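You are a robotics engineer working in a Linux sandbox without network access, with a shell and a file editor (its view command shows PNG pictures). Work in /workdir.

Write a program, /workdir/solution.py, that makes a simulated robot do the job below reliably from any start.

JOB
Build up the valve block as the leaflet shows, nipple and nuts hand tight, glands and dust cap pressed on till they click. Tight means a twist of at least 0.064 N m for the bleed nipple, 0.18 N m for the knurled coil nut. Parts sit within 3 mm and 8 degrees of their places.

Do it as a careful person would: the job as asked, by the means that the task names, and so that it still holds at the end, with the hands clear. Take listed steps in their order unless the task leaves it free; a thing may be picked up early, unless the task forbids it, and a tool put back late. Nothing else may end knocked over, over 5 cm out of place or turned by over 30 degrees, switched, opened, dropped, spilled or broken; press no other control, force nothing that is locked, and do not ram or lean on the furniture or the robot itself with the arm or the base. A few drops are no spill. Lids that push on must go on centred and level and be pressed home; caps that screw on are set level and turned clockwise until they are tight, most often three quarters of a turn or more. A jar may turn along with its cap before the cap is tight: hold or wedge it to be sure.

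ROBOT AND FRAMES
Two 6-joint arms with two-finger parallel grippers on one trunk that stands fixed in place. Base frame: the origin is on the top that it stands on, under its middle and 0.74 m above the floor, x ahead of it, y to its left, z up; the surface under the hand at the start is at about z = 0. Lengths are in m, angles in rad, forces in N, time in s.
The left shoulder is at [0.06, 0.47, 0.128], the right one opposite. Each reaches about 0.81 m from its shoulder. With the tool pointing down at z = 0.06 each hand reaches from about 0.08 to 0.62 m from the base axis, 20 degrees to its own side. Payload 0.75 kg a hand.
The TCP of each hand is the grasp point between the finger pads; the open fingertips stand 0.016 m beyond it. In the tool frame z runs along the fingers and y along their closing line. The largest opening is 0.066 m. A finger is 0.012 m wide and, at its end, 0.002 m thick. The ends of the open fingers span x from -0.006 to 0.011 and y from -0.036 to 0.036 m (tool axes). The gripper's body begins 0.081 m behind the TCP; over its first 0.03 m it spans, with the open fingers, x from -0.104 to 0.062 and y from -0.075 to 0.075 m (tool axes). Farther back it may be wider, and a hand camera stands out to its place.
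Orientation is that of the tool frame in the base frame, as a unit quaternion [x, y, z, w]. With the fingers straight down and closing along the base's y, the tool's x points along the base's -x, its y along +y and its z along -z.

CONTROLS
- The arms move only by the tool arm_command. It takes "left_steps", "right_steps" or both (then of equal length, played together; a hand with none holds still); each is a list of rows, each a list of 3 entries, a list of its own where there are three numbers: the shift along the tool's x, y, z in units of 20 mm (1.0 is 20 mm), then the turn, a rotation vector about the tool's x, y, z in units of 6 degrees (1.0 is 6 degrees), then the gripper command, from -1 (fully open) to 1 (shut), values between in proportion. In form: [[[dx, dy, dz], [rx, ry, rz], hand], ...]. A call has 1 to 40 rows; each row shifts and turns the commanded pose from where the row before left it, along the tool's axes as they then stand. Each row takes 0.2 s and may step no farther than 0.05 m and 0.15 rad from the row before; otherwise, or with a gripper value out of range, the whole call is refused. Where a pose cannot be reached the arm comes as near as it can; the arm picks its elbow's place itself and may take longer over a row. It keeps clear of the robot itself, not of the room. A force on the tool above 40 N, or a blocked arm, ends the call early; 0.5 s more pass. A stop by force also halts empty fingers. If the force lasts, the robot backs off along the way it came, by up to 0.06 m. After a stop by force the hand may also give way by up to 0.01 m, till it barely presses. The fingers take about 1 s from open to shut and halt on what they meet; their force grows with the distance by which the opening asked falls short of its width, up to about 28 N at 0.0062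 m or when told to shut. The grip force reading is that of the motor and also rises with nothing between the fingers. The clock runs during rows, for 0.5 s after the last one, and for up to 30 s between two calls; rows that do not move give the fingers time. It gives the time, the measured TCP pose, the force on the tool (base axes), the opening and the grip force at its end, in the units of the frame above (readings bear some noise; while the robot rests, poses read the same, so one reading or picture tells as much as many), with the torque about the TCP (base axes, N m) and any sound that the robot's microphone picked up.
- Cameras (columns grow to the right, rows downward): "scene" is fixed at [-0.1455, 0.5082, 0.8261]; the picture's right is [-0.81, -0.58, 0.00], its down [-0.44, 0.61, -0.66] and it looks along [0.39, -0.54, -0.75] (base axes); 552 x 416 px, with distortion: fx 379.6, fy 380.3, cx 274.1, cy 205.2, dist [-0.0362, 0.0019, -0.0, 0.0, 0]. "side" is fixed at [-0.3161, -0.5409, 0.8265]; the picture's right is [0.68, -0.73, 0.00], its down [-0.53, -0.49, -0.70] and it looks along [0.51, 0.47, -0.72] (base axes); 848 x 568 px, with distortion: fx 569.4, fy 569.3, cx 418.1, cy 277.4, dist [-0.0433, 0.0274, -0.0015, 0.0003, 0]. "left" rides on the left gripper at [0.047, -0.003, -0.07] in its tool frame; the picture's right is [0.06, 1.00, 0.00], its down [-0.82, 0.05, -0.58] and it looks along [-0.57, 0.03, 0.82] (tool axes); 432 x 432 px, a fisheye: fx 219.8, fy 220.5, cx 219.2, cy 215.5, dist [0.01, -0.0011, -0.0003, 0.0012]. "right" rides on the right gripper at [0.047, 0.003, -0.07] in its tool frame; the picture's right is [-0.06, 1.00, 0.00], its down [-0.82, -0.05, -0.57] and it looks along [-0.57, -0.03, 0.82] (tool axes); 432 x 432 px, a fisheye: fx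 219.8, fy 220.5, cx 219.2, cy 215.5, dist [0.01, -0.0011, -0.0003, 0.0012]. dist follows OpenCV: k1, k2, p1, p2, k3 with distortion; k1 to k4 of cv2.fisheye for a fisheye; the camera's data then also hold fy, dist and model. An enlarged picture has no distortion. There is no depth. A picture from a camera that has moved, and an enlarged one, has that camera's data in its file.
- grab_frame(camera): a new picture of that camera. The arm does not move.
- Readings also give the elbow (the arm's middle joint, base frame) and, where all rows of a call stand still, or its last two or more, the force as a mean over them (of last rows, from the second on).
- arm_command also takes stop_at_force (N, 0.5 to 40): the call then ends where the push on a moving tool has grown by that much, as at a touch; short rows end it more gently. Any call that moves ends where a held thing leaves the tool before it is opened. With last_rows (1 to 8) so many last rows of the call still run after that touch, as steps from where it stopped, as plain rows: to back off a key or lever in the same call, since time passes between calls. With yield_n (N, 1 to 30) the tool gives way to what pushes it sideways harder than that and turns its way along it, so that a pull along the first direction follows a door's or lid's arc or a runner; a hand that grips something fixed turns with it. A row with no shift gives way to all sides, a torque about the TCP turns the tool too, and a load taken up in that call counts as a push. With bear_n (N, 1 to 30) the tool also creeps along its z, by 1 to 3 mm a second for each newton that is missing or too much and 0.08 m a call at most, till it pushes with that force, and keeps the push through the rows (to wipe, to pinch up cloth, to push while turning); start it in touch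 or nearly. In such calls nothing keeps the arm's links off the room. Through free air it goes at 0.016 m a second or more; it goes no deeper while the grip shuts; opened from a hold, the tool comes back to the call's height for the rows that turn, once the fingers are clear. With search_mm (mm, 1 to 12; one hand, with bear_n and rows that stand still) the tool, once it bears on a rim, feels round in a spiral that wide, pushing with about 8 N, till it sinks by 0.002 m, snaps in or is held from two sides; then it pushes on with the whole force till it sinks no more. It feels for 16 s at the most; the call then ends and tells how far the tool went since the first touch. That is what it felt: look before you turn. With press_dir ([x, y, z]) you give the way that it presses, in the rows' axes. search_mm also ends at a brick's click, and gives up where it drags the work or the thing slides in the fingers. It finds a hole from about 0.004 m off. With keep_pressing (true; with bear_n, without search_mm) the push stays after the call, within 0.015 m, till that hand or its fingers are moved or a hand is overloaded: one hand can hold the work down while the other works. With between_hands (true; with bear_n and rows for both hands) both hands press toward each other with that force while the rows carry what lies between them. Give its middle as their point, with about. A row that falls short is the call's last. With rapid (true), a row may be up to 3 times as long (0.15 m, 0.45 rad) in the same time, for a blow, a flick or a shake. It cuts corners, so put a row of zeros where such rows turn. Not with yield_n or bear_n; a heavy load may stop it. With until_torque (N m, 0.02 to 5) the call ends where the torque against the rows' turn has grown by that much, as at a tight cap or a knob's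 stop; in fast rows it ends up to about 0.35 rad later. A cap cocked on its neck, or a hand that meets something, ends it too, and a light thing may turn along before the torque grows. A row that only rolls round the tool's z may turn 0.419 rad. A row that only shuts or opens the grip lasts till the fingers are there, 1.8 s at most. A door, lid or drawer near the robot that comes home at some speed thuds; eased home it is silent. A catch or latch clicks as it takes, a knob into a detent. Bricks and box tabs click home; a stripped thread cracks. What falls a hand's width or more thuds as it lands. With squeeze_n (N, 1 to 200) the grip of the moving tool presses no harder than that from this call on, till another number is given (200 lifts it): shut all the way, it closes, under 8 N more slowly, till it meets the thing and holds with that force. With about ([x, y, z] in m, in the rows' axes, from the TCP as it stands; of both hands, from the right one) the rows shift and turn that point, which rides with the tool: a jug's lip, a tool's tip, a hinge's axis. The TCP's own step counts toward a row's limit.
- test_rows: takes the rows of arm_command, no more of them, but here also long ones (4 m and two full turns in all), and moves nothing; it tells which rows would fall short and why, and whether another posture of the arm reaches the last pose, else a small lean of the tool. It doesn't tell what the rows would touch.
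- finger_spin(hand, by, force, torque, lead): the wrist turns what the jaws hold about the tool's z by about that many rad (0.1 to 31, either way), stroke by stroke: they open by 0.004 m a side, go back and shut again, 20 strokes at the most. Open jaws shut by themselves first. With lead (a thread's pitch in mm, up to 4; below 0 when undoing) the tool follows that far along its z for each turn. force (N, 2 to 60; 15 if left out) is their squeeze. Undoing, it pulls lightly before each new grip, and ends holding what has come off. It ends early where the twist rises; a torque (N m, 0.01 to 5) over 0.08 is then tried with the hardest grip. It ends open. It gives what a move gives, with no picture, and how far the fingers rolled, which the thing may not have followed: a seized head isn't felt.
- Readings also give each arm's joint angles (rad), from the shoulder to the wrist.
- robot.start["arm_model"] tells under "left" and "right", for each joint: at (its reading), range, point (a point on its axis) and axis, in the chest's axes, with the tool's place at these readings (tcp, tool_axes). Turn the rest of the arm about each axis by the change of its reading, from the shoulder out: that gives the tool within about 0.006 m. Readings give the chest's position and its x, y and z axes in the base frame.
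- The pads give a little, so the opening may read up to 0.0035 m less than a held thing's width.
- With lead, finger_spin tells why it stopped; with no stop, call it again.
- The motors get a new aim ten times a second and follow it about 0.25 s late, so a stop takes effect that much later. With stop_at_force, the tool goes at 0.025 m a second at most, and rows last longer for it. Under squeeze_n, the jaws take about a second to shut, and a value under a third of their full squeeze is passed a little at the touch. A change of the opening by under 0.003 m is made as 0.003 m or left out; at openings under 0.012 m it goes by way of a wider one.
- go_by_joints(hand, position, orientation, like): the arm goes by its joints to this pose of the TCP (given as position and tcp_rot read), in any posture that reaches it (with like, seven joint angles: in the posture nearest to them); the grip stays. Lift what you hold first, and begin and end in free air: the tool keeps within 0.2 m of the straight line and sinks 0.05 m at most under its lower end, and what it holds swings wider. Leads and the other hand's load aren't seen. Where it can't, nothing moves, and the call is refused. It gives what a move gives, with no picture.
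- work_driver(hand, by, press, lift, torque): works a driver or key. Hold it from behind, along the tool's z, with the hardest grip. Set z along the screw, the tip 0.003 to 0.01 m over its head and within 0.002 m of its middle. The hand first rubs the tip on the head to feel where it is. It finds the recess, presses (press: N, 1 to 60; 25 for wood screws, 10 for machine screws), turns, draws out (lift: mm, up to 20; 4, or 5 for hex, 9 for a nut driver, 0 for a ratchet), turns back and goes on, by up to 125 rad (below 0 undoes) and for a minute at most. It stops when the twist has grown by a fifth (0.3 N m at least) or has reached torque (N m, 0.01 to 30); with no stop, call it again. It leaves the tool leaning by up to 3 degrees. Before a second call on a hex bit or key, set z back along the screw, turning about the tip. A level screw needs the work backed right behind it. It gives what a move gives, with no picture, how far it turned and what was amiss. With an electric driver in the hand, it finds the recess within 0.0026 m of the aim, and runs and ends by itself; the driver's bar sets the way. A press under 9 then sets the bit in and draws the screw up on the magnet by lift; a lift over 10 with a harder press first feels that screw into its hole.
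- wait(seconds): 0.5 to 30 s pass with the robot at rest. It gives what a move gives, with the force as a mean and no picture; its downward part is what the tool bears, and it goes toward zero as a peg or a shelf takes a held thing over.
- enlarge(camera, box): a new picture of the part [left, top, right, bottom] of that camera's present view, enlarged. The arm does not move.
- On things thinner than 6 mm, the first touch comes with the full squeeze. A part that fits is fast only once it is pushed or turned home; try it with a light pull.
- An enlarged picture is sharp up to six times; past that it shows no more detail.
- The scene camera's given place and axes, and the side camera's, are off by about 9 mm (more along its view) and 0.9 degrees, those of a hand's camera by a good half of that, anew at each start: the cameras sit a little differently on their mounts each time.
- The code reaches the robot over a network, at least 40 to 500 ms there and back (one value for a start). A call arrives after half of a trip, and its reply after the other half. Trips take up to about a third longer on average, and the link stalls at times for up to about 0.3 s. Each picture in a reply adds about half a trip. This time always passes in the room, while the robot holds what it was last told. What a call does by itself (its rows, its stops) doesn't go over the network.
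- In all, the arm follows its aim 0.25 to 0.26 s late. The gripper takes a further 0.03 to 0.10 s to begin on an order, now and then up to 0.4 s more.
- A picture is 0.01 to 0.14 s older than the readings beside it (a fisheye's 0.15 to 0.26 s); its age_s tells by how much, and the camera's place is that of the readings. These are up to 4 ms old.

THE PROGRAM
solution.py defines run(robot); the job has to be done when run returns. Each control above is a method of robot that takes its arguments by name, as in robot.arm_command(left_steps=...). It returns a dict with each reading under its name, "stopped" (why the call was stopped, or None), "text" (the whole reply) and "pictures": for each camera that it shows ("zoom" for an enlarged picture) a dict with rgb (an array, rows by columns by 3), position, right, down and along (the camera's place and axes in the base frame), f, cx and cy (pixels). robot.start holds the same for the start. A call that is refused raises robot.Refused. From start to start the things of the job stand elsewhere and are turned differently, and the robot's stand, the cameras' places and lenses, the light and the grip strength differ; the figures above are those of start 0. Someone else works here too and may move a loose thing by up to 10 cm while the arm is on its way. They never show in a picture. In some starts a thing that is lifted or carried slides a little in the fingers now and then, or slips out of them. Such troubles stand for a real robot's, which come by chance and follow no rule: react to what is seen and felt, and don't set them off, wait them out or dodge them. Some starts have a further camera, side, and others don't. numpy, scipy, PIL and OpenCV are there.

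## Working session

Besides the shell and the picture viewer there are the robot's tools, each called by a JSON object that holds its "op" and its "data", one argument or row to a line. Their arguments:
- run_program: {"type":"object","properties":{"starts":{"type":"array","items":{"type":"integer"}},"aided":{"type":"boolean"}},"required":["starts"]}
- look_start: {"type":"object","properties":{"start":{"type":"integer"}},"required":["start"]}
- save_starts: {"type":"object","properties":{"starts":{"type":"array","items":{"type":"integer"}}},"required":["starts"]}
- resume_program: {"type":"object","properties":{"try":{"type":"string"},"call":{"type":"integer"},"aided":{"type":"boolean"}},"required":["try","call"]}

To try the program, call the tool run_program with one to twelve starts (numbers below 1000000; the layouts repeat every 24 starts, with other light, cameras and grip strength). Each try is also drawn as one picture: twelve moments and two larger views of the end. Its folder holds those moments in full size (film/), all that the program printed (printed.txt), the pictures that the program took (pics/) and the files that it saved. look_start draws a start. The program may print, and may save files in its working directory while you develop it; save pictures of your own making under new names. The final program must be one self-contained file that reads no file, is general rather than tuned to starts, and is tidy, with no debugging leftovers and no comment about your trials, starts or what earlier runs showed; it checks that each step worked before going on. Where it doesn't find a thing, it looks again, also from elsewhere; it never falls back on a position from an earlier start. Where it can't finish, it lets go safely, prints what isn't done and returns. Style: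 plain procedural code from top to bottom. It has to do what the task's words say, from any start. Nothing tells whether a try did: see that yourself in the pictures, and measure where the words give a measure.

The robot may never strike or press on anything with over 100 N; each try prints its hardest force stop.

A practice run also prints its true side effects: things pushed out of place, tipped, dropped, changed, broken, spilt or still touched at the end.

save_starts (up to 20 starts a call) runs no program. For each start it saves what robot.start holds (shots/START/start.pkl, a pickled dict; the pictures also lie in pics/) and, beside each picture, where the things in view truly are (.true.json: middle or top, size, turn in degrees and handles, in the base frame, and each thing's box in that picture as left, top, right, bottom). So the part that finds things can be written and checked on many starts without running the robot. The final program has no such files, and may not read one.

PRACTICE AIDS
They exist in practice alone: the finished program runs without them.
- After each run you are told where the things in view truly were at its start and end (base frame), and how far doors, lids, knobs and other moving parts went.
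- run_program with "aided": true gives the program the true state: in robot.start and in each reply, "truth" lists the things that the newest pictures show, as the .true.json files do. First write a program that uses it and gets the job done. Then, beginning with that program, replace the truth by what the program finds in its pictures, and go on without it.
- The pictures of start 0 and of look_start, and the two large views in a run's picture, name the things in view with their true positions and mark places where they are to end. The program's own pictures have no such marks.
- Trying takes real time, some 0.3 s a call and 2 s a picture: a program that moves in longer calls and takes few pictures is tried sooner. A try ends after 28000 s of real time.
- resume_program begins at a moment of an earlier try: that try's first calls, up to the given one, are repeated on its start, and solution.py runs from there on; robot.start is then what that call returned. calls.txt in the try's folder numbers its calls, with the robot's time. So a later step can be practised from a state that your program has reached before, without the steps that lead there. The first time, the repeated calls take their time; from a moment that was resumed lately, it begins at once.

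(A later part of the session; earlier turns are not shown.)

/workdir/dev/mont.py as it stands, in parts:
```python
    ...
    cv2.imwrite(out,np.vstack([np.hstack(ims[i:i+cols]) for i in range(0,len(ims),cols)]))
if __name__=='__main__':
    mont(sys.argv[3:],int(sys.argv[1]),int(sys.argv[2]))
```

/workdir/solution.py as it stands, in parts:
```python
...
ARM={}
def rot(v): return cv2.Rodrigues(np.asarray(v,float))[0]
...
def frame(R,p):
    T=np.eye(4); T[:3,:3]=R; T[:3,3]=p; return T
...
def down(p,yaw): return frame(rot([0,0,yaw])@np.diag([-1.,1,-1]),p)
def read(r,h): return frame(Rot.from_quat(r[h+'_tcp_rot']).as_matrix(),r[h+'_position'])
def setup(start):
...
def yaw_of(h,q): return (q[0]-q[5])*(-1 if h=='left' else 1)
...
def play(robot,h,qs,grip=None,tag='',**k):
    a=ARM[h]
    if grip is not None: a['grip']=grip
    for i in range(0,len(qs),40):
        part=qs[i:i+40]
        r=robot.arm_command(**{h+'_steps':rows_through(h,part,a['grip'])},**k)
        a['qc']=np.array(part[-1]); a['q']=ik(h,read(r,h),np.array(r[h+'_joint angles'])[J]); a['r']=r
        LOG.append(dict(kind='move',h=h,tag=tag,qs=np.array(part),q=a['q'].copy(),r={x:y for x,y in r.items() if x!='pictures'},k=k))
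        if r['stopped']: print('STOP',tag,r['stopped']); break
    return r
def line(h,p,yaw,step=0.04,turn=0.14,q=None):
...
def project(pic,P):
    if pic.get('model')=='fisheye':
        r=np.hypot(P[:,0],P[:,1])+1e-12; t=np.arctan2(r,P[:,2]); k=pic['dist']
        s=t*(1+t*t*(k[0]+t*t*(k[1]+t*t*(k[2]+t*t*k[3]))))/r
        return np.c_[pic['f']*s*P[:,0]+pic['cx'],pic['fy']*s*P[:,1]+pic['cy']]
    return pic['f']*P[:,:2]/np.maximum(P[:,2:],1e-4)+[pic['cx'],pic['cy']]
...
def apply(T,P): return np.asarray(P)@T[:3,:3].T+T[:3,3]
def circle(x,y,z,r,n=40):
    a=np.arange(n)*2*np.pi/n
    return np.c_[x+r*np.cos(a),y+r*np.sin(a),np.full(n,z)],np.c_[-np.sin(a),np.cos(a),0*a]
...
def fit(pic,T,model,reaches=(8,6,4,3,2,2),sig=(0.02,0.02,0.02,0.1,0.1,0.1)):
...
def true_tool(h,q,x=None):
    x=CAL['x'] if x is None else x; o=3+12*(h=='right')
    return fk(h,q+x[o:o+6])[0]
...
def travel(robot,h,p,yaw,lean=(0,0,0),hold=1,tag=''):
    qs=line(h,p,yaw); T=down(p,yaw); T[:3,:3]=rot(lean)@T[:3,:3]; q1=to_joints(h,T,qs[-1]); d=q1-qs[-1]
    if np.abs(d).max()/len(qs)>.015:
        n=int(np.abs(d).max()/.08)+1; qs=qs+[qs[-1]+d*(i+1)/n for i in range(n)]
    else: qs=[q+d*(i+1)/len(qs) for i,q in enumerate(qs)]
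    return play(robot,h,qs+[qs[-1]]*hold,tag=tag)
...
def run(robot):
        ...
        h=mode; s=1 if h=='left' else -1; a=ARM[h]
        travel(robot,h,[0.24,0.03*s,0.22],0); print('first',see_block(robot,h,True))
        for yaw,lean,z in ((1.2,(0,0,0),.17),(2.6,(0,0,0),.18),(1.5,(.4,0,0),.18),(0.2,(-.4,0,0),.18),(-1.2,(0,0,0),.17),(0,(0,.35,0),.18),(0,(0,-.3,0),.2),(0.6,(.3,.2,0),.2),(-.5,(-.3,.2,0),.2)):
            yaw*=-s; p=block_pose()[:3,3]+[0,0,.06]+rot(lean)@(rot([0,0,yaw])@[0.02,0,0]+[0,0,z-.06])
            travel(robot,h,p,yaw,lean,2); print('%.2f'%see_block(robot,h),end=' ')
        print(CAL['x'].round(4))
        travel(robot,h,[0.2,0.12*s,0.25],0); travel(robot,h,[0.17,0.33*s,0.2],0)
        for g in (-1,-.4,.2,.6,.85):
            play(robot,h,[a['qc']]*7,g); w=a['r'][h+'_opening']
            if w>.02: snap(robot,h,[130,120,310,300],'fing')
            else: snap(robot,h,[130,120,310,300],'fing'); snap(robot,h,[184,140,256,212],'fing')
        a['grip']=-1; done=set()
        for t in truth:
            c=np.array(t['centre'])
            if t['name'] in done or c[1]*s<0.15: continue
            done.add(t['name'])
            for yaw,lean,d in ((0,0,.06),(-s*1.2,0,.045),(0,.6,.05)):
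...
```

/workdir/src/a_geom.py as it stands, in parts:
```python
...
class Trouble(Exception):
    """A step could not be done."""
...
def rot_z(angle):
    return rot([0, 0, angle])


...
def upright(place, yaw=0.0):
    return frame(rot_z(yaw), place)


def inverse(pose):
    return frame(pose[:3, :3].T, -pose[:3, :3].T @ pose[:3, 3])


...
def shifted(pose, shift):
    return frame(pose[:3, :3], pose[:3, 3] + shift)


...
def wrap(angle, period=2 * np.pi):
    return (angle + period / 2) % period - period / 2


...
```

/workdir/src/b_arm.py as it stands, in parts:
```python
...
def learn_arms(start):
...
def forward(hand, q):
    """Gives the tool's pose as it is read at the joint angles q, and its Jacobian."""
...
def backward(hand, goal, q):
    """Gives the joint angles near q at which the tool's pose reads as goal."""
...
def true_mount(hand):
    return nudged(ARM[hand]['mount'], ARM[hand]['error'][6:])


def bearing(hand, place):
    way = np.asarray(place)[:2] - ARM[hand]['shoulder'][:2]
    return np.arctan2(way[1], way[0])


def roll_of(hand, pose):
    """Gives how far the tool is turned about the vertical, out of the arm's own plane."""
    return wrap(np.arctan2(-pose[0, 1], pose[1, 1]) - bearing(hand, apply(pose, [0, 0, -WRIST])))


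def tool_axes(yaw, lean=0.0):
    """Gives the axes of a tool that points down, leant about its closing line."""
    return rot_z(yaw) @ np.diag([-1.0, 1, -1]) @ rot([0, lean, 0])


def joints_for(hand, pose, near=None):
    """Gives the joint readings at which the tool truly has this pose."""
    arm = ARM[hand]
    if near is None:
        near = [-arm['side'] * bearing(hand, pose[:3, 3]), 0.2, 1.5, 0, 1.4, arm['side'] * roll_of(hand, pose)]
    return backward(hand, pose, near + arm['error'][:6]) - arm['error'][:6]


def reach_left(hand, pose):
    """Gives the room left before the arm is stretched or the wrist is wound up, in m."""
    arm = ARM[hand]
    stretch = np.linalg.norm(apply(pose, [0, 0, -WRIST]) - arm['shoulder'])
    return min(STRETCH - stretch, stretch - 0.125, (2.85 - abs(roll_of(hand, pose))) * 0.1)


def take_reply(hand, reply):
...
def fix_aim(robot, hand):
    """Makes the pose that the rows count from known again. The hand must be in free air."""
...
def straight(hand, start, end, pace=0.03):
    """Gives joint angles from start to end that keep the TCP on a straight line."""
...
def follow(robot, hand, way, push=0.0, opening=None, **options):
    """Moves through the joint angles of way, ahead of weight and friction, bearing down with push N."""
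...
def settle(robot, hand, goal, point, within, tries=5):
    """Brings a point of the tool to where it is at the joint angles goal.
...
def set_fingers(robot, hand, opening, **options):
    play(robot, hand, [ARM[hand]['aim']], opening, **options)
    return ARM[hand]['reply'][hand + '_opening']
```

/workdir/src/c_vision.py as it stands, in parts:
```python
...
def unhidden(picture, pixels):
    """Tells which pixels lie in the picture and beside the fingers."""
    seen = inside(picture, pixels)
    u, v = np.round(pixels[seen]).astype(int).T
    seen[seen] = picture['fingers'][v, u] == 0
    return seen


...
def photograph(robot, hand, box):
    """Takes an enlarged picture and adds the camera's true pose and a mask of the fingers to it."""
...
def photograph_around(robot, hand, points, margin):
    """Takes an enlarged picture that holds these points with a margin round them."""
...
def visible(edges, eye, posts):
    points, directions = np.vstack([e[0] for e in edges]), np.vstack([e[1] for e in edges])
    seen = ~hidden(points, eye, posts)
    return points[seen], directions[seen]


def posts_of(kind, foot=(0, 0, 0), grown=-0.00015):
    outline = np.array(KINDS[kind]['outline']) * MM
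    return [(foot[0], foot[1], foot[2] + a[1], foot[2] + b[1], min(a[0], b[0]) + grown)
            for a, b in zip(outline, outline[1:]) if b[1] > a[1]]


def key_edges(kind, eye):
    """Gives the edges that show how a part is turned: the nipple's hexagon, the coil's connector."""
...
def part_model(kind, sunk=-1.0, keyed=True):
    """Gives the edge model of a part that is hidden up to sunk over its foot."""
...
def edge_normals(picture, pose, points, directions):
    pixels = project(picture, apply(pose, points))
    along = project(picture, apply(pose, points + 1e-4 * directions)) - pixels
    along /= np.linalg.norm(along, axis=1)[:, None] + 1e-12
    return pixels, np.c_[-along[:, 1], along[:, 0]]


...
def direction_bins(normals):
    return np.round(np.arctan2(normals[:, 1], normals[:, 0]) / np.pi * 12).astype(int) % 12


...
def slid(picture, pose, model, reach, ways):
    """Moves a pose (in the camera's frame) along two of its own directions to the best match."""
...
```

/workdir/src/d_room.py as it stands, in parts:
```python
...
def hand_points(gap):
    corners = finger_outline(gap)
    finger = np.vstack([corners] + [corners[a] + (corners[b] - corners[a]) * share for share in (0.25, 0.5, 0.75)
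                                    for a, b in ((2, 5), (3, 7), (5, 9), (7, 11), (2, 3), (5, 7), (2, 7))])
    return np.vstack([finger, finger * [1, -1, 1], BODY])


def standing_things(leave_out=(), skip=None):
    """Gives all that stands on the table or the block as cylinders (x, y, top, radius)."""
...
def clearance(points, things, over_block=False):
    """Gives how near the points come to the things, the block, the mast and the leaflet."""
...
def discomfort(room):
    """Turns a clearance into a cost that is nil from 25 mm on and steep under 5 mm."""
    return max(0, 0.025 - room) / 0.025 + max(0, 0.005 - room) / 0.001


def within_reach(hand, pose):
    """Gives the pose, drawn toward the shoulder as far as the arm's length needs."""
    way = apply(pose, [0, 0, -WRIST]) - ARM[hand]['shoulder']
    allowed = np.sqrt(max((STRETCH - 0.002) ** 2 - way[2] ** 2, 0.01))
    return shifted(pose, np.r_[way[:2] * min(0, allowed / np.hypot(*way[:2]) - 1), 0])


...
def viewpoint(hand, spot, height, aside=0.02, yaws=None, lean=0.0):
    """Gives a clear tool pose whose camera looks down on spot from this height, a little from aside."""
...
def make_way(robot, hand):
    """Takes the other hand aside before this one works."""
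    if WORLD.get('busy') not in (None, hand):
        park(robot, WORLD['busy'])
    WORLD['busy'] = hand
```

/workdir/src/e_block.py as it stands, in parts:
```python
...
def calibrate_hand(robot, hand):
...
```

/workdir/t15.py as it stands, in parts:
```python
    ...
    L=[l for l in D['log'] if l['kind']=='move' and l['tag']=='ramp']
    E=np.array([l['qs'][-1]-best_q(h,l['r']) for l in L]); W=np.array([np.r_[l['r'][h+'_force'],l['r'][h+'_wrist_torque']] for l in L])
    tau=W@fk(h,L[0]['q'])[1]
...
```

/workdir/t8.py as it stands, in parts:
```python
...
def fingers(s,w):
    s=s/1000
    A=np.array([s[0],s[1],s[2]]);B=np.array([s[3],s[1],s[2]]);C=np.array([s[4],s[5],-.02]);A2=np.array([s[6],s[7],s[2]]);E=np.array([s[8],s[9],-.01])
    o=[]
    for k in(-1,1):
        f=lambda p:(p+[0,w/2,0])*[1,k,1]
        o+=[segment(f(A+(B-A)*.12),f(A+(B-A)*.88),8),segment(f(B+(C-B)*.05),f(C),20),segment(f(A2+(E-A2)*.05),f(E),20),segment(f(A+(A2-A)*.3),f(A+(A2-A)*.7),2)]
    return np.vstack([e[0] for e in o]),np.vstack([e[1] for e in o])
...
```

```bash
cd /workdir/src && cat > g_handle.py <<'E'
# ---------------------------------------------------------------- taking and fitting a part

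SPARE = 0.012       # how much wider than a part the jaws open
STANDING = (0.02, 0.02, 0.0007, 0.003, 0.003, 0.15)


def grasp_pose(kind, foot, yaw, lean):
    axes = tool_axes(yaw, lean)
    return frame(axes, foot + [0, 0, KINDS[kind]['tips'] * MM + 0.004 * abs(lean)] - axes @ PAD)


def spot_of(place, height):
    return apply(WORLD['block'], [*place, height])


def grasp_yaws(part):
    if part['kind'] == 'nipple':
        return part['yaw'] + np.pi / 2 + np.arange(6) * np.pi / 3
    if part['kind'] == 'coil':
        return part['yaw'] + np.radians([s * 90 + d for s in (-1, 1) for d in range(-30, 31, 10)])
    return np.radians(np.arange(0, 360, 15))


def plan(part, place, hands=HANDS):
    """Chooses the hand, its lean and its yaws for taking a part and for fitting it."""
    kind, sizes = part['kind'], KINDS[part['kind']]
    points = hand_points(sizes['width'] * MM + SPARE)
    around_part, around_place = standing_things(skip=part), standing_things([place], part)
    if sizes['rest']:
        around_part = around_part[around_part[:, 2] > 0.0305]
    mouth, seat = spot_of(place, sizes['mouth'] * MM + 0.01), spot_of(place, sizes['seat'] * MM)

    def cost(hand, foot, high, yaw, lean, things, over_block):
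        low = grasp_pose(kind, foot, yaw, lean)
        if min(reach_left(hand, low), reach_left(hand, grasp_pose(kind, high, yaw, lean))) < 0:
            return np.inf
        return discomfort(clearance(apply(low, points), things, over_block)) + 0.05 * abs(roll_of(hand, low))

    best = dict(cost=np.inf)
    for lean in (0, 0.12, -0.12, 0.25, -0.25, 0.38, -0.38):
        extra = (12 if kind in ('nipple', 'nut') else 3) * abs(lean)
        for hand in hands:
            if extra > best['cost']:
                continue
            taking = [(cost(hand, part['foot'], part['foot'] + [0, 0, 0.06], yaw, lean, around_part, False), yaw)
                      for yaw in grasp_yaws(part)]
            taking = [choice for choice in taking if choice[0] < np.inf]
            if not taking:
                continue
            if kind == 'coil':
                turn = yaw_of(WORLD['block']) - part['yaw']
                pairs = [(a, (cost(hand, seat, mouth, a[1] + turn, lean, around_place, True), a[1] + turn))
                         for a in taking]
            else:
                fitting = [(cost(hand, seat, mouth, yaw, lean, around_place, True), yaw)
                           for yaw in np.radians(np.arange(0, 360, 15))]
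                pairs = [(a, b) for a in taking for b in fitting]
            for (cost_a, take), (cost_b, put) in pairs:
                winding = wrap(take - bearing(hand, part['foot'])) - wrap(put - bearing(hand, seat))
                total = extra + cost_a + cost_b + 0.05 * abs(winding)
                if total < best['cost']:
                    best = dict(cost=total, hand=hand, lean=lean, take=take, put=put)
    return best


def measure(picture, kind, foot, yaw, reach, sunk=-1.0):
    """Fits a standing part near foot. Gives its pose and the share of its edges that agree."""
    seen = inverse(picture['pose']) @ upright(foot, yaw)
    seen = slid(picture, seen, part_model(kind, sunk, False), reach, LEVEL)
    seen, share = fit(picture, seen, part_model(kind, sunk, False), STANDING, (5, 3, 2, 2))
    if kind in ('nipple', 'coil'):
        def match(turn):
            pose = seen @ upright([0, 0, 0], turn)
            eye = inverse(pose)[:3, 3]
            pixels, normals = edge_normals(picture, pose, *visible(key_edges(kind, eye), eye, posts_of(kind)))
            there = unhidden(picture, pixels)
            return sum(picture['edges'][k][v, u]
                       for (u, v), k in zip(np.round(pixels[there]).astype(int), direction_bins(normals[there])))
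        turn = max(np.radians(np.arange(-30, 30, 2) if kind == 'nipple' else np.arange(0, 360, 1.5)), key=match)
        seen = slid(picture, seen @ upright([0, 0, 0], turn), part_model(kind, sunk), 12, LEVEL)
        seen, share = fit(picture, seen, part_model(kind, sunk), STANDING, (4, 3, 2, 2))
    return picture['pose'] @ seen, share


def extent(kind, pose):
    radius, height = np.max(KINDS[kind]['outline'], axis=0) * MM
    radius = 0.03 if kind == 'coil' else radius
    return apply(pose, np.vstack([circle(0, 0, z, radius, 12)[0] for z in (0, height)]))


def look_at_part(robot, hand, part, yaw):
    """Measures a part where it stands. Tells whether it is there."""
    kind = part['kind']
    travel(robot, hand, viewpoint(hand, part['foot'], 0.213, 0.025, yaw + np.arange(-2, 3) * 0.3),
           opening=KINDS[kind]['width'] * MM + SPARE)
    picture = photograph_around(robot, hand, extent(kind, upright(part['foot'])), 0.016)
    sunk = 0.0305 - part['foot'][2] if kind == 'plunger' else 0.0085 if kind == 'nipple' else -1.0
    pose, share = measure(picture, kind, part['foot'], part['yaw'], 90, sunk)
    note('look', kind=kind, pose=pose, share=share, picture=picture, sunk=sunk)
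    if share < 0.3:
        return False
    part['foot'], part['yaw'] = np.r_[pose[:2, 3], part['foot'][2]], yaw_of(pose)
    return True


def take(robot, part, how):
    """Grips a part and lifts it. Gives its pose in the tool's frame, or None if the jaws missed it."""
    hand, kind, sizes = how['hand'], part['kind'], KINDS[part['kind']]
    grasp = grasp_pose(kind, part['foot'], how['take'], how['lean'])
    above = shifted(grasp, [0, 0, (sizes['outline'][-1][1] - sizes['tips']) * MM + 0.008])
    travel(robot, hand, above, opening=sizes['width'] * MM + SPARE)
    m0 = settle(robot, hand, joints_for(hand, above), PAD, 0.002, 2)
    go(robot, hand, grasp, 0.005)
    m1 = settle(robot, hand, joints_for(hand, grasp), PAD, 0.0015, 3)
    width = set_fingers(robot, hand, 0, squeeze_n=sizes['squeeze'])
    held = inverse(true_tool(hand)) @ upright(part['foot'], part['yaw'])
    note('grip', kind=kind, m0=m0, m1=m1, width=width, held=held)
    held[1, 3] -= apply(held, [0, 0, sizes['tips'] * MM])[1]
    if abs(width - sizes['width'] * MM + 0.001) > 0.004:
        return None
    go(robot, hand, within_reach(hand, shifted(true_tool(hand), [0, 0, 0.03])), 0.005)
    return held


def look_at_held(robot, hand, kind, held):
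    """Measures the part in the fingers. Gives its pose in the tool's frame and the share of edges that agree."""
    picture = photograph_around(robot, hand, extent(kind, true_tool(hand) @ held), 0.006)
    lens = inverse(true_mount(hand))
    pinch = upright([0, 0, KINDS[kind]['tips'] * MM], 0)
    pinch[:3, :3] = rot_z(-yaw_of(np.diag([-1, 1, -1]) @ held[:3, :3]))
    whole = part_model(kind)

    def model(eye):
        points, directions = whole(apply(pinch, eye))
        return apply(inverse(pinch), points), directions @ pinch[:3, :3]

    expected = lens @ held @ pinch
    seen = slid(picture, expected, model, 25, LEVEL)
    seen, share = fit(picture, seen, model, (0.002, 0.001, 0.0005, 0.01, 0.03, 0.03), (6, 4, 3, 2, 2), expected)
    now = inverse(lens) @ seen @ inverse(pinch)
    note('held', kind=kind, before=held, now=now, share=share, picture=picture, pose=true_tool(hand) @ now,
         change=inverse(expected) @ seen)
    return now, share


def look_at_block(robot, hand, place, cover):
    """Gives the block's pose as this hand's camera sees it now, past the points of cover."""
    corners = [(place[0] + x, y, BLOCK_TOP) for x in (-0.05, 0.05) for y in (-0.05, 0.05)]
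    picture = photograph_around(robot, hand, apply(WORLD['block'], corners), 0.02)
    pixels = project(picture, apply(inverse(picture['pose']), cover))
    cv2.fillConvexPoly(picture['fingers'], cv2.convexHull(pixels.astype(np.int32)), 1)
    seen, share = fit(picture, inverse(picture['pose']) @ WORLD['block'], block_model,
                      (0.001, 0.001, 0.0005, 0.003, 0.003, 0.004), (5, 4, 3, 2, 2))
    note('block', share=share, picture=picture, pose=picture['pose'] @ seen,
         change=inverse(WORLD['block']) @ picture['pose'] @ seen)
    return picture['pose'] @ seen if share > 0.5 else WORLD['block']


def foot_height(hand, held):
    return (true_tool(hand) @ held)[2, 3]


def enter(robot, hand, held, goal, depth):
    """Sets the held part's foot over the pose goal and lowers it by the shoulder alone, so that it keeps its line."""
    at_mouth = joints_for(hand, goal @ inverse(held), ARM[hand]['q'])
    sinking = np.array([0, -1 / forward(hand, at_mouth)[1][2, 1], 0, 0, 0, 0])
    over = at_mouth - 0.004 * sinking
    follow(robot, hand, straight(hand, ARM[hand]['q'], over, 0.004))
    miss = settle(robot, hand, over, held[:3, 3], 0.0005, 7)
    start = ARM[hand]['q']
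    drop = foot_height(hand, held) - goal[2, 3] + depth
    rest = start - sag(hand, start)
    play(robot, hand, [rest + sinking * drop * share + SLIDING * (sinking > 0) for share in np.arange(1, 7) / 6])
    note('enter', miss=miss, gap=(true_tool(hand) @ held)[:3, 3] - goal[:3, 3])
    return goal[2, 3] - foot_height(hand, held)


def lower(robot, hand, held, goal, height, push=0.0, pace=0.004):
    """Moves the held part's foot straight down to this height. Gives how far it stays above it."""
    go(robot, hand, shifted(goal, [0, 0, height - goal[2, 3]]) @ inverse(held), pace, push=push)
    note('lower', to=height, gap=(true_tool(hand) @ held)[:3, 3] - np.r_[goal[:2, 3], 0])
    return foot_height(hand, held) - height


def bear_down(robot, hand, force):
    """Presses straight down with about this force and eases off again."""
    q = ARM[hand]['q']
    load = -forward(hand, q)[1][2] / STIFFNESS
    rest = q - sag(hand, q) + SLIDING * (load > 1e-4)
    play(robot, hand, [rest + load * force * share for share in (0.3, 0.55, 0.75, 0.9, 1, 1, 1)])


def let_go(robot, hand, kind):
    q = ARM[hand]['q']
    play(robot, hand, [q - sag(hand, q)])
    set_fingers(robot, hand, KINDS[kind]['width'] * MM + SPARE)
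    rise = (KINDS[kind]['outline'][-1][1] - KINDS[kind]['tips']) * MM + 0.01
    go(robot, hand, within_reach(hand, shifted(true_tool(hand), [0, 0, rise])), 0.008)


def bring(robot, part, place):
    """Takes a part and holds it over its place. Gives the hand, the part's pose in it and its goal."""
    kind, sizes = part['kind'], KINDS[part['kind']]
    how = plan(part, place)
    make_way(robot, how['hand'])
    if not look_at_part(robot, how['hand'], part, how['take']):
        raise Trouble('not seen')
    how = plan(part, place, [how['hand']])
    note('plan', kind=kind, **how)
    hand = how['hand']
    held = take(robot, part, how)
    if held is None:
        raise Trouble('missed')
    WORLD['parts'] = [other for other in WORLD['parts'] if other is not part]
    hover = grasp_pose(kind, spot_of(place, sizes['mouth'] * MM + 0.01), how['put'], how['lean'])
    travel(robot, hand, hover, sizes['tips'] * MM)
    held, share = look_at_held(robot, hand, kind, held)
    block = look_at_block(robot, hand, place, extent(kind, true_tool(hand) @ held))
    yaw = yaw_of(block) if kind == 'coil' else yaw_of(hover @ held)
    return hand, held, upright(apply(block, [*place, sizes['mouth'] * MM]), yaw)


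E
cat > /workdir/dev/wrap.py <<'E'
import pickle, time, traceback
np.set_printoptions(precision=2, suppress=True, linewidth=200)
LOG = []
def slim(p): return {k: v for k, v in p.items() if k not in ('soft', 'edges', 'fingers', 'colours')}
def note(what, **k):
    if 'picture' in k: k['picture'] = slim(k['picture'])
    LOG.append(dict(what=what, call=CALLS[0], fitted=list(WORLD.get('fitted', [])), **k))
CALLS = [0]
class Spy:
    def __init__(s, r): s.r = r; s.start = r.start; s.Refused = r.Refused
    def __getattr__(s, name):
        def f(**k):
            try: out = getattr(s.r, name)(**k)
            except s.Refused as e:
                LOG.append(dict(what='refused', name=name, args=k, text=str(e), call=CALLS[0])); raise
            CALLS[0] += 1
            LOG.append(dict(what='call', name=name, call=CALLS[0], args={a: (len(b) if a.endswith('steps') else b) for a, b in k.items()}, out=out,
                            aim={h: ARM[h]['aim'] for h in ARM}))
            return out
        return f
def checkpoint(tag):
    LOG.append(dict(what='state', tag=tag, call=CALLS[0], state=pickle.dumps(({h: {k: v for k, v in a.items() if k != 'lens'} for h, a in ARM.items()}, WORLD))))
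def dump(robot):
    pickle.dump(dict(log=LOG, start=robot.start), open('log.pkl', 'wb'))
E
cat > /workdir/dev/exp1.py <<'E'
NAMES={'piston':'piston','piston gland':'gland','bleed nipple':'nipple','dust cap':'cap','valve plunger':'plunger','coil seal':'seal','solenoid coil':'coil','knurled coil nut':'nut'}
def aided_parts(robot):
    seen={}
    for l in [dict(out=robot.start)]+[l for l in LOG if l['what']=='call']:
        for t in l['out'].get('truth') or []:
            if t['name'] in NAMES: seen.setdefault((t['name'],round(t['centre'][0],2),round(t['centre'][1],2)),t)
    for t in seen.values():
        k=NAMES[t['name']]; foot=np.r_[t['centre'][:2],KINDS[k]['rest']*MM]
        if all(np.linalg.norm(p['foot'][:2]-foot[:2])>.02 for p in WORLD['parts']): WORLD['parts'].append(dict(kind=k,foot=foot,yaw=np.radians(t['yaw'])))
        if KINDS[k]['rest']: WORLD['racks'].append((*foot[:2],.03 if k!='seal' else .02,.036))
def survey_pics(robot,hand):
    s=ARM[hand]['side']
    for x in (.32,.17,.02):
        travel(robot,hand,viewpoint(hand,[x,.21*s,0],.32,0,[0.]))
        for box in ([55,5,230,180],[205,5,380,180]): note('survey',picture=photograph(robot,hand,box))
def nearest(kind): return min([p for p in WORLD['parts'] if p['kind']==kind],key=lambda p:abs(p['foot'][1]))
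def after(robot,hand,kind,place):
    WORLD['fitted'].append((kind,place)); foot=spot_of(place,KINDS[kind]['seat']*MM)
    yaw=np.arctan2(-true_tool(hand)[0,1],true_tool(hand)[1,1])
    travel(robot,hand,viewpoint(hand,foot,max(.213,foot[2]+.15),.06,yaw+np.arange(-3,4)*.3))
    note('after',kind=kind,foot=foot,picture=photograph_around(robot,hand,extent(kind,upright(foot)),.015)); checkpoint(kind)
def steps(robot,hand,held,goal,seat):
    z=foot_height(hand,held)
    if z-seat>.02: lower(robot,hand,held,goal,seat+.014); z=seat+.014
    while z>seat-.006:
        z-=.004
        if lower(robot,hand,held,goal,z)>.005: break
def do(robot,kind,place):
    part=nearest(kind); hand,held,goal=bring(robot,part,place); s=KINDS[kind]
    d=enter(robot,hand,held,goal,.005); print(kind,'entered %.1f'%(d*1000))
    if kind in('nut','nipple'):
        for f in (3,6):
            bear_down(robot,hand,f); note('bear',f=f,z=foot_height(hand,held))
        note('after',kind=kind,foot=goal[:3,3],picture=photograph_around(robot,hand,extent(kind,goal),.015)); checkpoint('spin')
        for t in (.07,.12,.2,.3) if kind=='nipple' else (.2,.3,.45):
            r=robot.finger_spin(hand=hand,by=15,force=15,torque=t,lead=1.5); take_reply(hand,r); note('spin',z=foot_height(hand,held)); print(r['text'][:400].split('\n')[0])
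            photograph_around(robot,hand,extent(kind,goal),.015)
        ARM[hand]['opening']=r[hand+'_opening']; ARM[hand]['aim']=ARM[hand]['q']-sag(hand,ARM[hand]['q']); ARM[hand]['unsure']=True
    else:
        steps(robot,hand,held,goal,s['seat']*MM)
        if kind in('gland','cap','piston'):
            if kind=='cap': set_fingers(robot,hand,0,squeeze_n=200)
            for f in (8,14,20,26):
                bear_down(robot,hand,f); note('bear',f=f,z=foot_height(hand,held))
                if 'click' in ARM[hand]['reply']['text'] or kind=='piston' and f>10: break
    let_go(robot,hand,kind); after(robot,hand,kind,place)
def run(robot):
    robot=Spy(robot); learn_arms(robot.start); WORLD.update(parts=[],racks=[],fitted=[],views=[])
    mode={2696:'A',3323:'B',3103:'C',3168:'D'}.get(int(round(robot.start['left_position'][0]*1e4)),'A')
    try:
        for hand in HANDS: fix_aim(robot,hand)
        WORLD['busy']='right'
        for hand in HANDS: calibrate_hand(robot,hand)
        for hand in HANDS[::-1]: make_way(robot,hand); survey_pics(robot,hand)
        aided_parts(robot); checkpoint('survey')
        jobs={'A':[('piston',BORES[0]),('piston',BORES[1]),('gland',BORES[0]),('gland',BORES[1])],'B':[('nipple',PORTS[0]),('cap',PORTS[0])],
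              'C':[('plunger',TUBES[2]),('plunger',TUBES[0]),('seal',TUBES[0]),('seal',TUBES[2])],'D':[('plunger',TUBES[1]),('seal',TUBES[1]),('coil',TUBES[1]),('nut',TUBES[1])]}[mode]
        for kind,place in jobs: do(robot,kind,place)
    except Exception: traceback.print_exc()
    finally: dump(robot)
E
cd /workdir; cat > mk.sh <<'E'
#!/bin/bash
cd /workdir; cat src/*.py dev/wrap.py dev/$1.py > solution.py; python3 -m py_compile solution.py
E
chmod +x mk.sh; ./mk.sh exp1
cat > dev/fake.py <<'E'
"""kinematic stand-in, to catch slips of the pen before a try"""
import pickle,sys,json,glob,time
exec(open('/workdir/solution.py').read())
class Fake:
    class Refused(Exception): pass
    def __init__(s,n):
        s.start=pickle.load(open(f'/workdir/shots/{n}/start.pkl','rb')); s.t=0; s.open={h:.066 for h in HANDS}; s.T={}; s.q={}; s.w=.012
        s.start['truth']=[t for f in glob.glob(f'/workdir/shots/{n}/pics/*.true.json') for t in (lambda d:d if isinstance(d,list) else d['things'])(json.load(open(f)))]
    def reply(s):
        o=dict(stopped=None,text='',clock=s.t)
        for h in HANDS:
            q=s.q.get(h,ARM[h]['zero']); q=q+(sag(h,q)-ARM[h]['drift'])*(h in s.q); T=forward(h,q)[0]
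            o.update({h+'_position':T[:3,3].tolist(),h+'_tcp_rot':Rotation.from_matrix(T[:3,:3]).as_quat(),h+'_joint angles':np.insert(q,2,0).tolist(),h+'_opening':s.open[h],h+'_force':[0,0,0],h+'_wrist_torque':[0,0,0]})
        return o
    def go_by_joints(s,hand,position,orientation,like=None):
        s.T[hand]=frame(Rotation.from_quat(orientation).as_matrix(),position); s.q[hand]=backward(hand,s.T[hand],ARM[hand]['q']); s.t+=1.2; return s.reply()
    def arm_command(s,**k):
        for h in HANDS:
            for d,r,g in k.get(h+'_steps',[]):
                assert np.linalg.norm(d)*.02<=.05 and (np.linalg.norm(r)*np.radians(6)<=.15 or np.hypot(r[0],r[1])==0),(d,r)
                s.T[h]=s.T[h]@frame(rot(np.array(r)*np.radians(6)),np.array(d)*.02); s.q[h]=backward(h,s.T[h],s.q[h]); s.t+=.2; s.open[h]=.033*(1-g) if g<1 else s.w
                q=s.q[h]
                if q[2]<.40 or (q<ARM[h]['limits'][:,0]).any() or (q>ARM[h]['limits'][:,1]).any(): print('LIMIT',h,q)
        s.t+=.7; return s.reply()
    def finger_spin(s,**k): return s.reply()
    def enlarge(s,camera,box):
        h=camera; q=s.q[h]+sag(h,s.q[h])-ARM[h]['drift']; C=forward(h,q)[0]@ARM[h]['mount']
        return dict(pictures=dict(zoom=dict(rgb=np.zeros((432,432,3),np.uint8),position=C[:3,3],right=C[:3,0],down=C[:3,1],along=C[:3,2],f=300,cx=216,cy=400)))
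BL={0:(.181,-.017,-91),1:(.164,-.01,-90),2:(.155,-.007,-90),3:(.126,-.031,90),4:(.184,-.018,-90),5:(.133,-.026,89),6:(.165,.004,-90),7:(.188,.008,91),8:(.153,-.02,-89),9:(.17,-.011,-90),10:(.2,-.002,-90),11:(.197,-.016,-91),12:(.121,.014,90),13:(.173,-.017,-90)}
def view_block(robot,hand,anywhere):
    b=BL[N]; WORLD['block']=upright([b[0],b[1],0],np.radians(b[2])); WORLD['views'].append((hand,0,0)); return True
_measure=measure
def measure(picture,kind,foot,yaw,*a):
    _measure(picture,kind,foot,yaw,*a); F.w=KINDS[kind]['width']*MM; return upright(foot,yaw),1
_held=look_at_held
def look_at_held(robot,hand,kind,held): _held(robot,hand,kind,held); return held,1
def dump(robot): pass
if __name__=='__main__':
  for N in map(int,sys.argv[1:]):
    LOG.clear(); WORLD.clear(); F=Fake(N); t=time.time(); run(F); print('start',N,'sim %.0f real %.0f'%(F.t,time.time()-t),'views',len(WORLD['views']))
    for l in LOG:
        if l['what']=='plan': print('  ',l['kind'],l['hand'],'%.2f lean %.2f take %.0f put %.0f'%(l['cost'],l['lean'],np.degrees(l['take']),np.degrees(l['put'])))
E
python3 dev/fake.py 0 6 2 4
```

```text
piston entered 9.8
piston entered 10.3
gland entered 9.7
gland entered 10.3
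start 0 sim 284 real 4 views 20
   piston left 0.16 lean 0.00 take 195 put 195
   piston left 0.36 lean 0.00 take 270 put 345
   gland left 1.01 lean 0.00 take 300 put 225
   gland left 0.68 lean 0.00 take 315 put 315
nipple entered 10.7




cap entered 10.7
start 6 sim 179 real 3 views 20
   nipple left 0.87 lean 0.00 take 241 put 195
   cap left 0.14 lean 0.00 take 330 put 0
plunger entered 11.0
plunger entered 9.7
seal entered 10.9
seal entered 9.5
start 2 sim 254 real 4 views 20
   plunger left 0.61 lean -0.12 take 255 put 270
   plunger left 0.14 lean 0.00 take 255 put 240
   seal right 0.26 lean 0.00 take 285 put 285
   seal right 0.08 lean 0.00 take 90 put 105
plunger entered 10.5
seal entered 10.1
coil entered 10.1
nut entered 10.1



start 4 sim 242 real 4 views 20
   plunger left 0.02 lean 0.00 take 285 put 285
   seal right 0.28 lean 0.00 take 75 put 90
   coil right 1.39 lean 0.00 take -234 put -210
   nut right 0.30 lean 0.00 take 165 put 120
```

{"op": "run_program", "data": {
  "starts": [0,6,2,4],
  "aided": true
}}

```text
start 0: the program ran to its end; ended at 287 s after 180 calls; force stops 0; side effects: none; picture: runs/008_start0/film.png
truly, at the start (base frame, m): piston middle [0.083, 0.174, 0.025], turned -103.0 degrees; piston middle [0.069, 0.245, 0.025], turned -79.0 degrees; valve plunger middle [0.283, 0.318, 0.035], turned -111.0 degrees; coil seal middle [0.295, -0.215, 0.033], turned -83.0 degrees; solenoid coil middle [0.255, -0.061, 0.02], turned -88.0 degrees; valve plunger middle [0.269, 0.281, 0.035], turned -111.0 degrees; coil seal middle [0.302, -0.27, 0.033], turned -83.0 degrees; solenoid coil middle [0.199, -0.264, 0.02], turned -93.0 degrees; valve plunger middle [0.254, 0.243, 0.035], turned -111.0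 degrees; coil seal middle [0.308, -0.326, 0.033], turned -83.0 degrees; solenoid coil middle [0.14, -0.347, 0.02], turned -58.0 degrees; piston gland middle [0.115, 0.108, 0.009], turned -82.0 degrees; piston gland middle [0.141, 0.284, 0.009], turned -67.0 degrees; bleed nipple middle [0.24, 0.206, 0.037], turned -111.0 degrees; dust cap middle [0.076, 0.287, 0.008], turned -119.0 degrees; knurled coil nut middle [0.128, -0.256, 0.011], turned -117.0 degrees
truly, at the end (base frame, m): piston middle [0.15, 0.041, 0.043], turned -104.0 degrees; piston middle [0.15, -0.013, 0.043], turned -19.0 degrees; valve plunger middle [0.283, 0.318, 0.035], turned -111.0 degrees; coil seal middle [0.295, -0.215, 0.033], turned -83.0 degrees; solenoid coil middle [0.255, -0.061, 0.02], turned -88.0 degrees; valve plunger middle [0.269, 0.281, 0.035], turned -111.0 degrees; coil seal middle [0.302, -0.27, 0.033], turned -83.0 degrees; solenoid coil middle [0.199, -0.264, 0.02], turned -93.0 degrees; valve plunger middle [0.254, 0.243, 0.035], turned -111.0 degrees; coil seal middle [0.308, -0.326, 0.033], turned -83.0 degrees; solenoid coil middle [0.14, -0.347, 0.02], turned -58.0 degrees; piston gland middle [0.15, 0.041, 0.052], turned -83.0 degrees; piston gland middle [0.15, -0.013, 0.052], turned -66.0 degrees; bleed nipple middle [0.24, 0.206, 0.037], turned -111.0 degrees; dust cap middle [0.076, 0.287, 0.008], turned -119.0 degrees; knurled coil nut middle [0.128, -0.256, 0.011], turned -117.0 degrees
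piston entered 3.7
piston entered 0.2
gland entered 3.7
gland entered 3.5

start 6: the program ran to its end; ended at 399 s after 136 calls; force stops 0; side effects: none; picture: runs/008_start6/film.png
truly, at the start (base frame, m): piston middle [-0.002, 0.152, 0.025], turned -97.0 degrees; piston middle [0.065, 0.208, 0.025], turned -110.0 degrees; valve plunger middle [0.325, 0.195, 0.035], turned -89.0 degrees; coil seal middle [0.335, -0.148, 0.033], turned -99.0 degrees; solenoid coil middle [0.116, -0.145, 0.02], turned -126.0 degrees; valve plunger middle [0.326, 0.155, 0.035], turned -89.0 degrees; coil seal middle [0.327, -0.204, 0.033], turned -99.0 degrees; solenoid coil middle [0.204, -0.202, 0.02], turned -99.0 degrees; valve plunger middle [0.326, 0.115, 0.035], turned -89.0 degrees; coil seal middle [0.319, -0.259, 0.033], turned -99.0 degrees; solenoid coil middle [0.196, -0.28, 0.02], turned -89.0 degrees; piston gland middle [0.24, 0.137, 0.009], turned -56.0 degrees; piston gland middle [0.15, 0.163, 0.009], turned -60.0 degrees; bleed nipple middle [0.327, 0.075, 0.037], turned -89.0 degrees; dust cap middle [-0.003, 0.295, 0.008], turned -86.0 degrees; knurled coil nut middle [0.06, -0.06, 0.011], turned -75.0 degrees
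truly, at the end (base frame, m): piston middle [-0.002, 0.152, 0.025], turned -97.0 degrees; piston middle [0.065, 0.208, 0.025], turned -110.0 degrees; valve plunger middle [0.325, 0.195, 0.035], turned -89.0 degrees; coil seal middle [0.335, -0.148, 0.033], turned -99.0 degrees; solenoid coil middle [0.116, -0.145, 0.02], turned -126.0 degrees; valve plunger middle [0.326, 0.155, 0.035], turned -89.0 degrees; coil seal middle [0.327, -0.204, 0.033], turned -99.0 degrees; solenoid coil middle [0.204, -0.202, 0.02], turned -99.0 degrees; valve plunger middle [0.326, 0.115, 0.035], turned -89.0 degrees; coil seal middle [0.319, -0.259, 0.033], turned -99.0 degrees; solenoid coil middle [0.196, -0.28, 0.02], turned -89.0 degrees; piston gland middle [0.24, 0.137, 0.009], turned -56.0 degrees; piston gland middle [0.15, 0.163, 0.009], turned -60.0 degrees; bleed nipple middle [0.15, -0.071, 0.062], turned -31.0 degrees; dust cap middle [0.15, -0.071, 0.075], turned -72.0 degrees; knurled coil nut middle [0.06, -0.06, 0.011], turned -75.0 degrees
nipple entered 0.5
clock: 225.6
clock: 253.6
clock: 279.7
clock: 316.6
cap entered -1.6

start 2: the program ran to its end; ended at 333 s after 157 calls; force stops 0; side effects: none; picture: runs/008_start2/film.png
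truly, at the start (base frame, m): piston middle [0.08, 0.142, 0.025], turned -64.0 degrees; piston middle [0.164, 0.308, 0.025], turned -98.0 degrees; valve plunger middle [0.306, 0.2, 0.035], turned -114.0 degrees; coil seal middle [0.294, -0.205, 0.033], turned -87.0 degrees; solenoid coil middle [0.134, -0.145, 0.02], turned -91.0 degrees; valve plunger middle [0.29, 0.163, 0.035], turned -114.0 degrees; coil seal middle [0.297, -0.261, 0.033], turned -87.0 degrees; solenoid coil middle [0.201, -0.223, 0.02], turned -118.0 degrees; valve plunger middle [0.274, 0.126, 0.035], turned -114.0 degrees; coil seal middle [0.301, -0.317, 0.033], turned -87.0 degrees; solenoid coil middle [0.111, -0.233, 0.02], turned -57.0 degrees; piston gland middle [0.15, 0.125, 0.009], turned -72.0 degrees; piston gland middle [0.064, 0.209, 0.009], turned -68.0 degrees; bleed nipple middle [0.258, 0.09, 0.037], turned -114.0 degrees; dust cap middle [-0.013, 0.219, 0.008], turned -103.0 degrees; knurled coil nut middle [0.007, -0.18, 0.011], turned -107.0 degrees
truly, at the end (base frame, m): piston middle [0.08, 0.142, 0.025], turned -64.0 degrees; piston middle [0.164, 0.308, 0.025], turned -98.0 degrees; valve plunger middle [0.306, 0.2, 0.035], turned -114.0 degrees; coil seal middle [0.2, 0.041, 0.1], turned -81.0 degrees; solenoid coil middle [0.134, -0.145, 0.02], turned -91.0 degrees; valve plunger middle [0.2, 0.043, 0.089], turned -111.0 degrees; coil seal middle [0.297, -0.261, 0.033], turned -87.0 degrees; solenoid coil middle [0.201, -0.223, 0.02], turned -118.0 degrees; valve plunger middle [0.2, -0.073, 0.089], turned -80.0 degrees; coil seal middle [0.301, -0.317, 0.033], turned -87.0 degrees; solenoid coil middle [0.111, -0.233, 0.02], turned -57.0 degrees; piston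 gland middle [0.15, 0.125, 0.009], turned -72.0 degrees; piston gland middle [0.064, 0.209, 0.009], turned -68.0 degrees; bleed nipple middle [0.258, 0.09, 0.037], turned -114.0 degrees; dust cap middle [-0.013, 0.219, 0.008], turned -103.0 degrees; knurled coil nut middle [0.007, -0.18, 0.011], turned -107.0 degrees
plunger entered 1.5
plunger entered 5.0
seal entered 1.3
Traceback (most recent call last):
  File "solution.py", line 1133, in run
    for kind,place in jobs: do(robot,kind,place)
                            ~~^^^^^^^^^^^^^^^^^^
  File "solution.py", line 1104, in do
    part=nearest(kind); hand,held,goal=bring(robot,part,place); s=KINDS[kind]
                                       ~~~~~^^^^^^^^^^^^^^^^^^
  File "solution.py", line 1036, in bring
    raise Trouble('not seen')
<run_path>.Trouble: not seen

start 4: the program ran to its end; ended at 478 s after 179 calls; force stops 0; side effects: none; picture: runs/008_start4/film.png
truly, at the start (base frame, m): piston middle [0.107, 0.044, 0.025], turned -113.0 degrees; piston middle [-0.016, 0.126, 0.025], turned -119.0 degrees; valve plunger middle [0.219, 0.199, 0.035], turned -76.0 degrees; coil seal middle [0.296, -0.161, 0.033], turned -93.0 degrees; solenoid coil middle [0.163, -0.198, 0.02], turned -114.0 degrees; valve plunger middle [0.229, 0.16, 0.035], turned -76.0 degrees; coil seal middle [0.293, -0.216, 0.033], turned -93.0 degrees; solenoid coil middle [0.148, -0.265, 0.02], turned -85.0 degrees; valve plunger middle [0.238, 0.121, 0.035], turned -76.0 degrees; coil seal middle [0.29, -0.272, 0.033], turned -93.0 degrees; solenoid coil middle [0.172, -0.336, 0.02], turned -102.0 degrees; piston gland middle [0.069, 0.172, 0.009], turned -87.0 degrees; piston gland middle [0.077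, 0.239, 0.009], turned -88.0 degrees; bleed nipple middle [0.248, 0.082, 0.037], turned -76.0 degrees; dust cap middle [0.023, 0.232, 0.008], turned -80.0 degrees; knurled coil nut middle [0.092, -0.248, 0.011], turned -85.0 degrees
truly, at the end (base frame, m): piston middle [0.107, 0.044, 0.025], turned -113.0 degrees; piston middle [-0.016, 0.126, 0.025], turned -119.0 degrees; valve plunger middle [0.219, 0.199, 0.035], turned -76.0 degrees; coil seal middle [0.2, -0.015, 0.053], turned -79.0 degrees; solenoid coil middle [0.205, -0.014, 0.075], turned -89.0 degrees; valve plunger middle [0.229, 0.16, 0.035], turned -76.0 degrees; coil seal middle [0.293, -0.216, 0.033], turned -93.0 degrees; solenoid coil middle [0.148, -0.265, 0.02], turned -85.0 degrees; valve plunger middle [0.2, -0.015, 0.089], turned -76.0 degrees; coil seal middle [0.29, -0.272, 0.033], turned -93.0 degrees; solenoid coil middle [0.172, -0.336, 0.02], turned -102.0 degrees; piston gland middle [0.069, 0.172, 0.009], turned -87.0 degrees; piston gland middle [0.077, 0.239, 0.009], turned -88.0 degrees; bleed nipple middle [0.248, 0.082, 0.037], turned -76.0 degrees; dust cap middle [0.023, 0.232, 0.008], turned -80.0 degrees; knurled coil nut middle [0.2, -0.015, 0.106], turned 95.0 degrees
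plunger entered 2.6
seal entered 3.1
coil entered 1.7
nut entered 1.2
clock: 339.8
clock: 405.4
clock: 471.2
```

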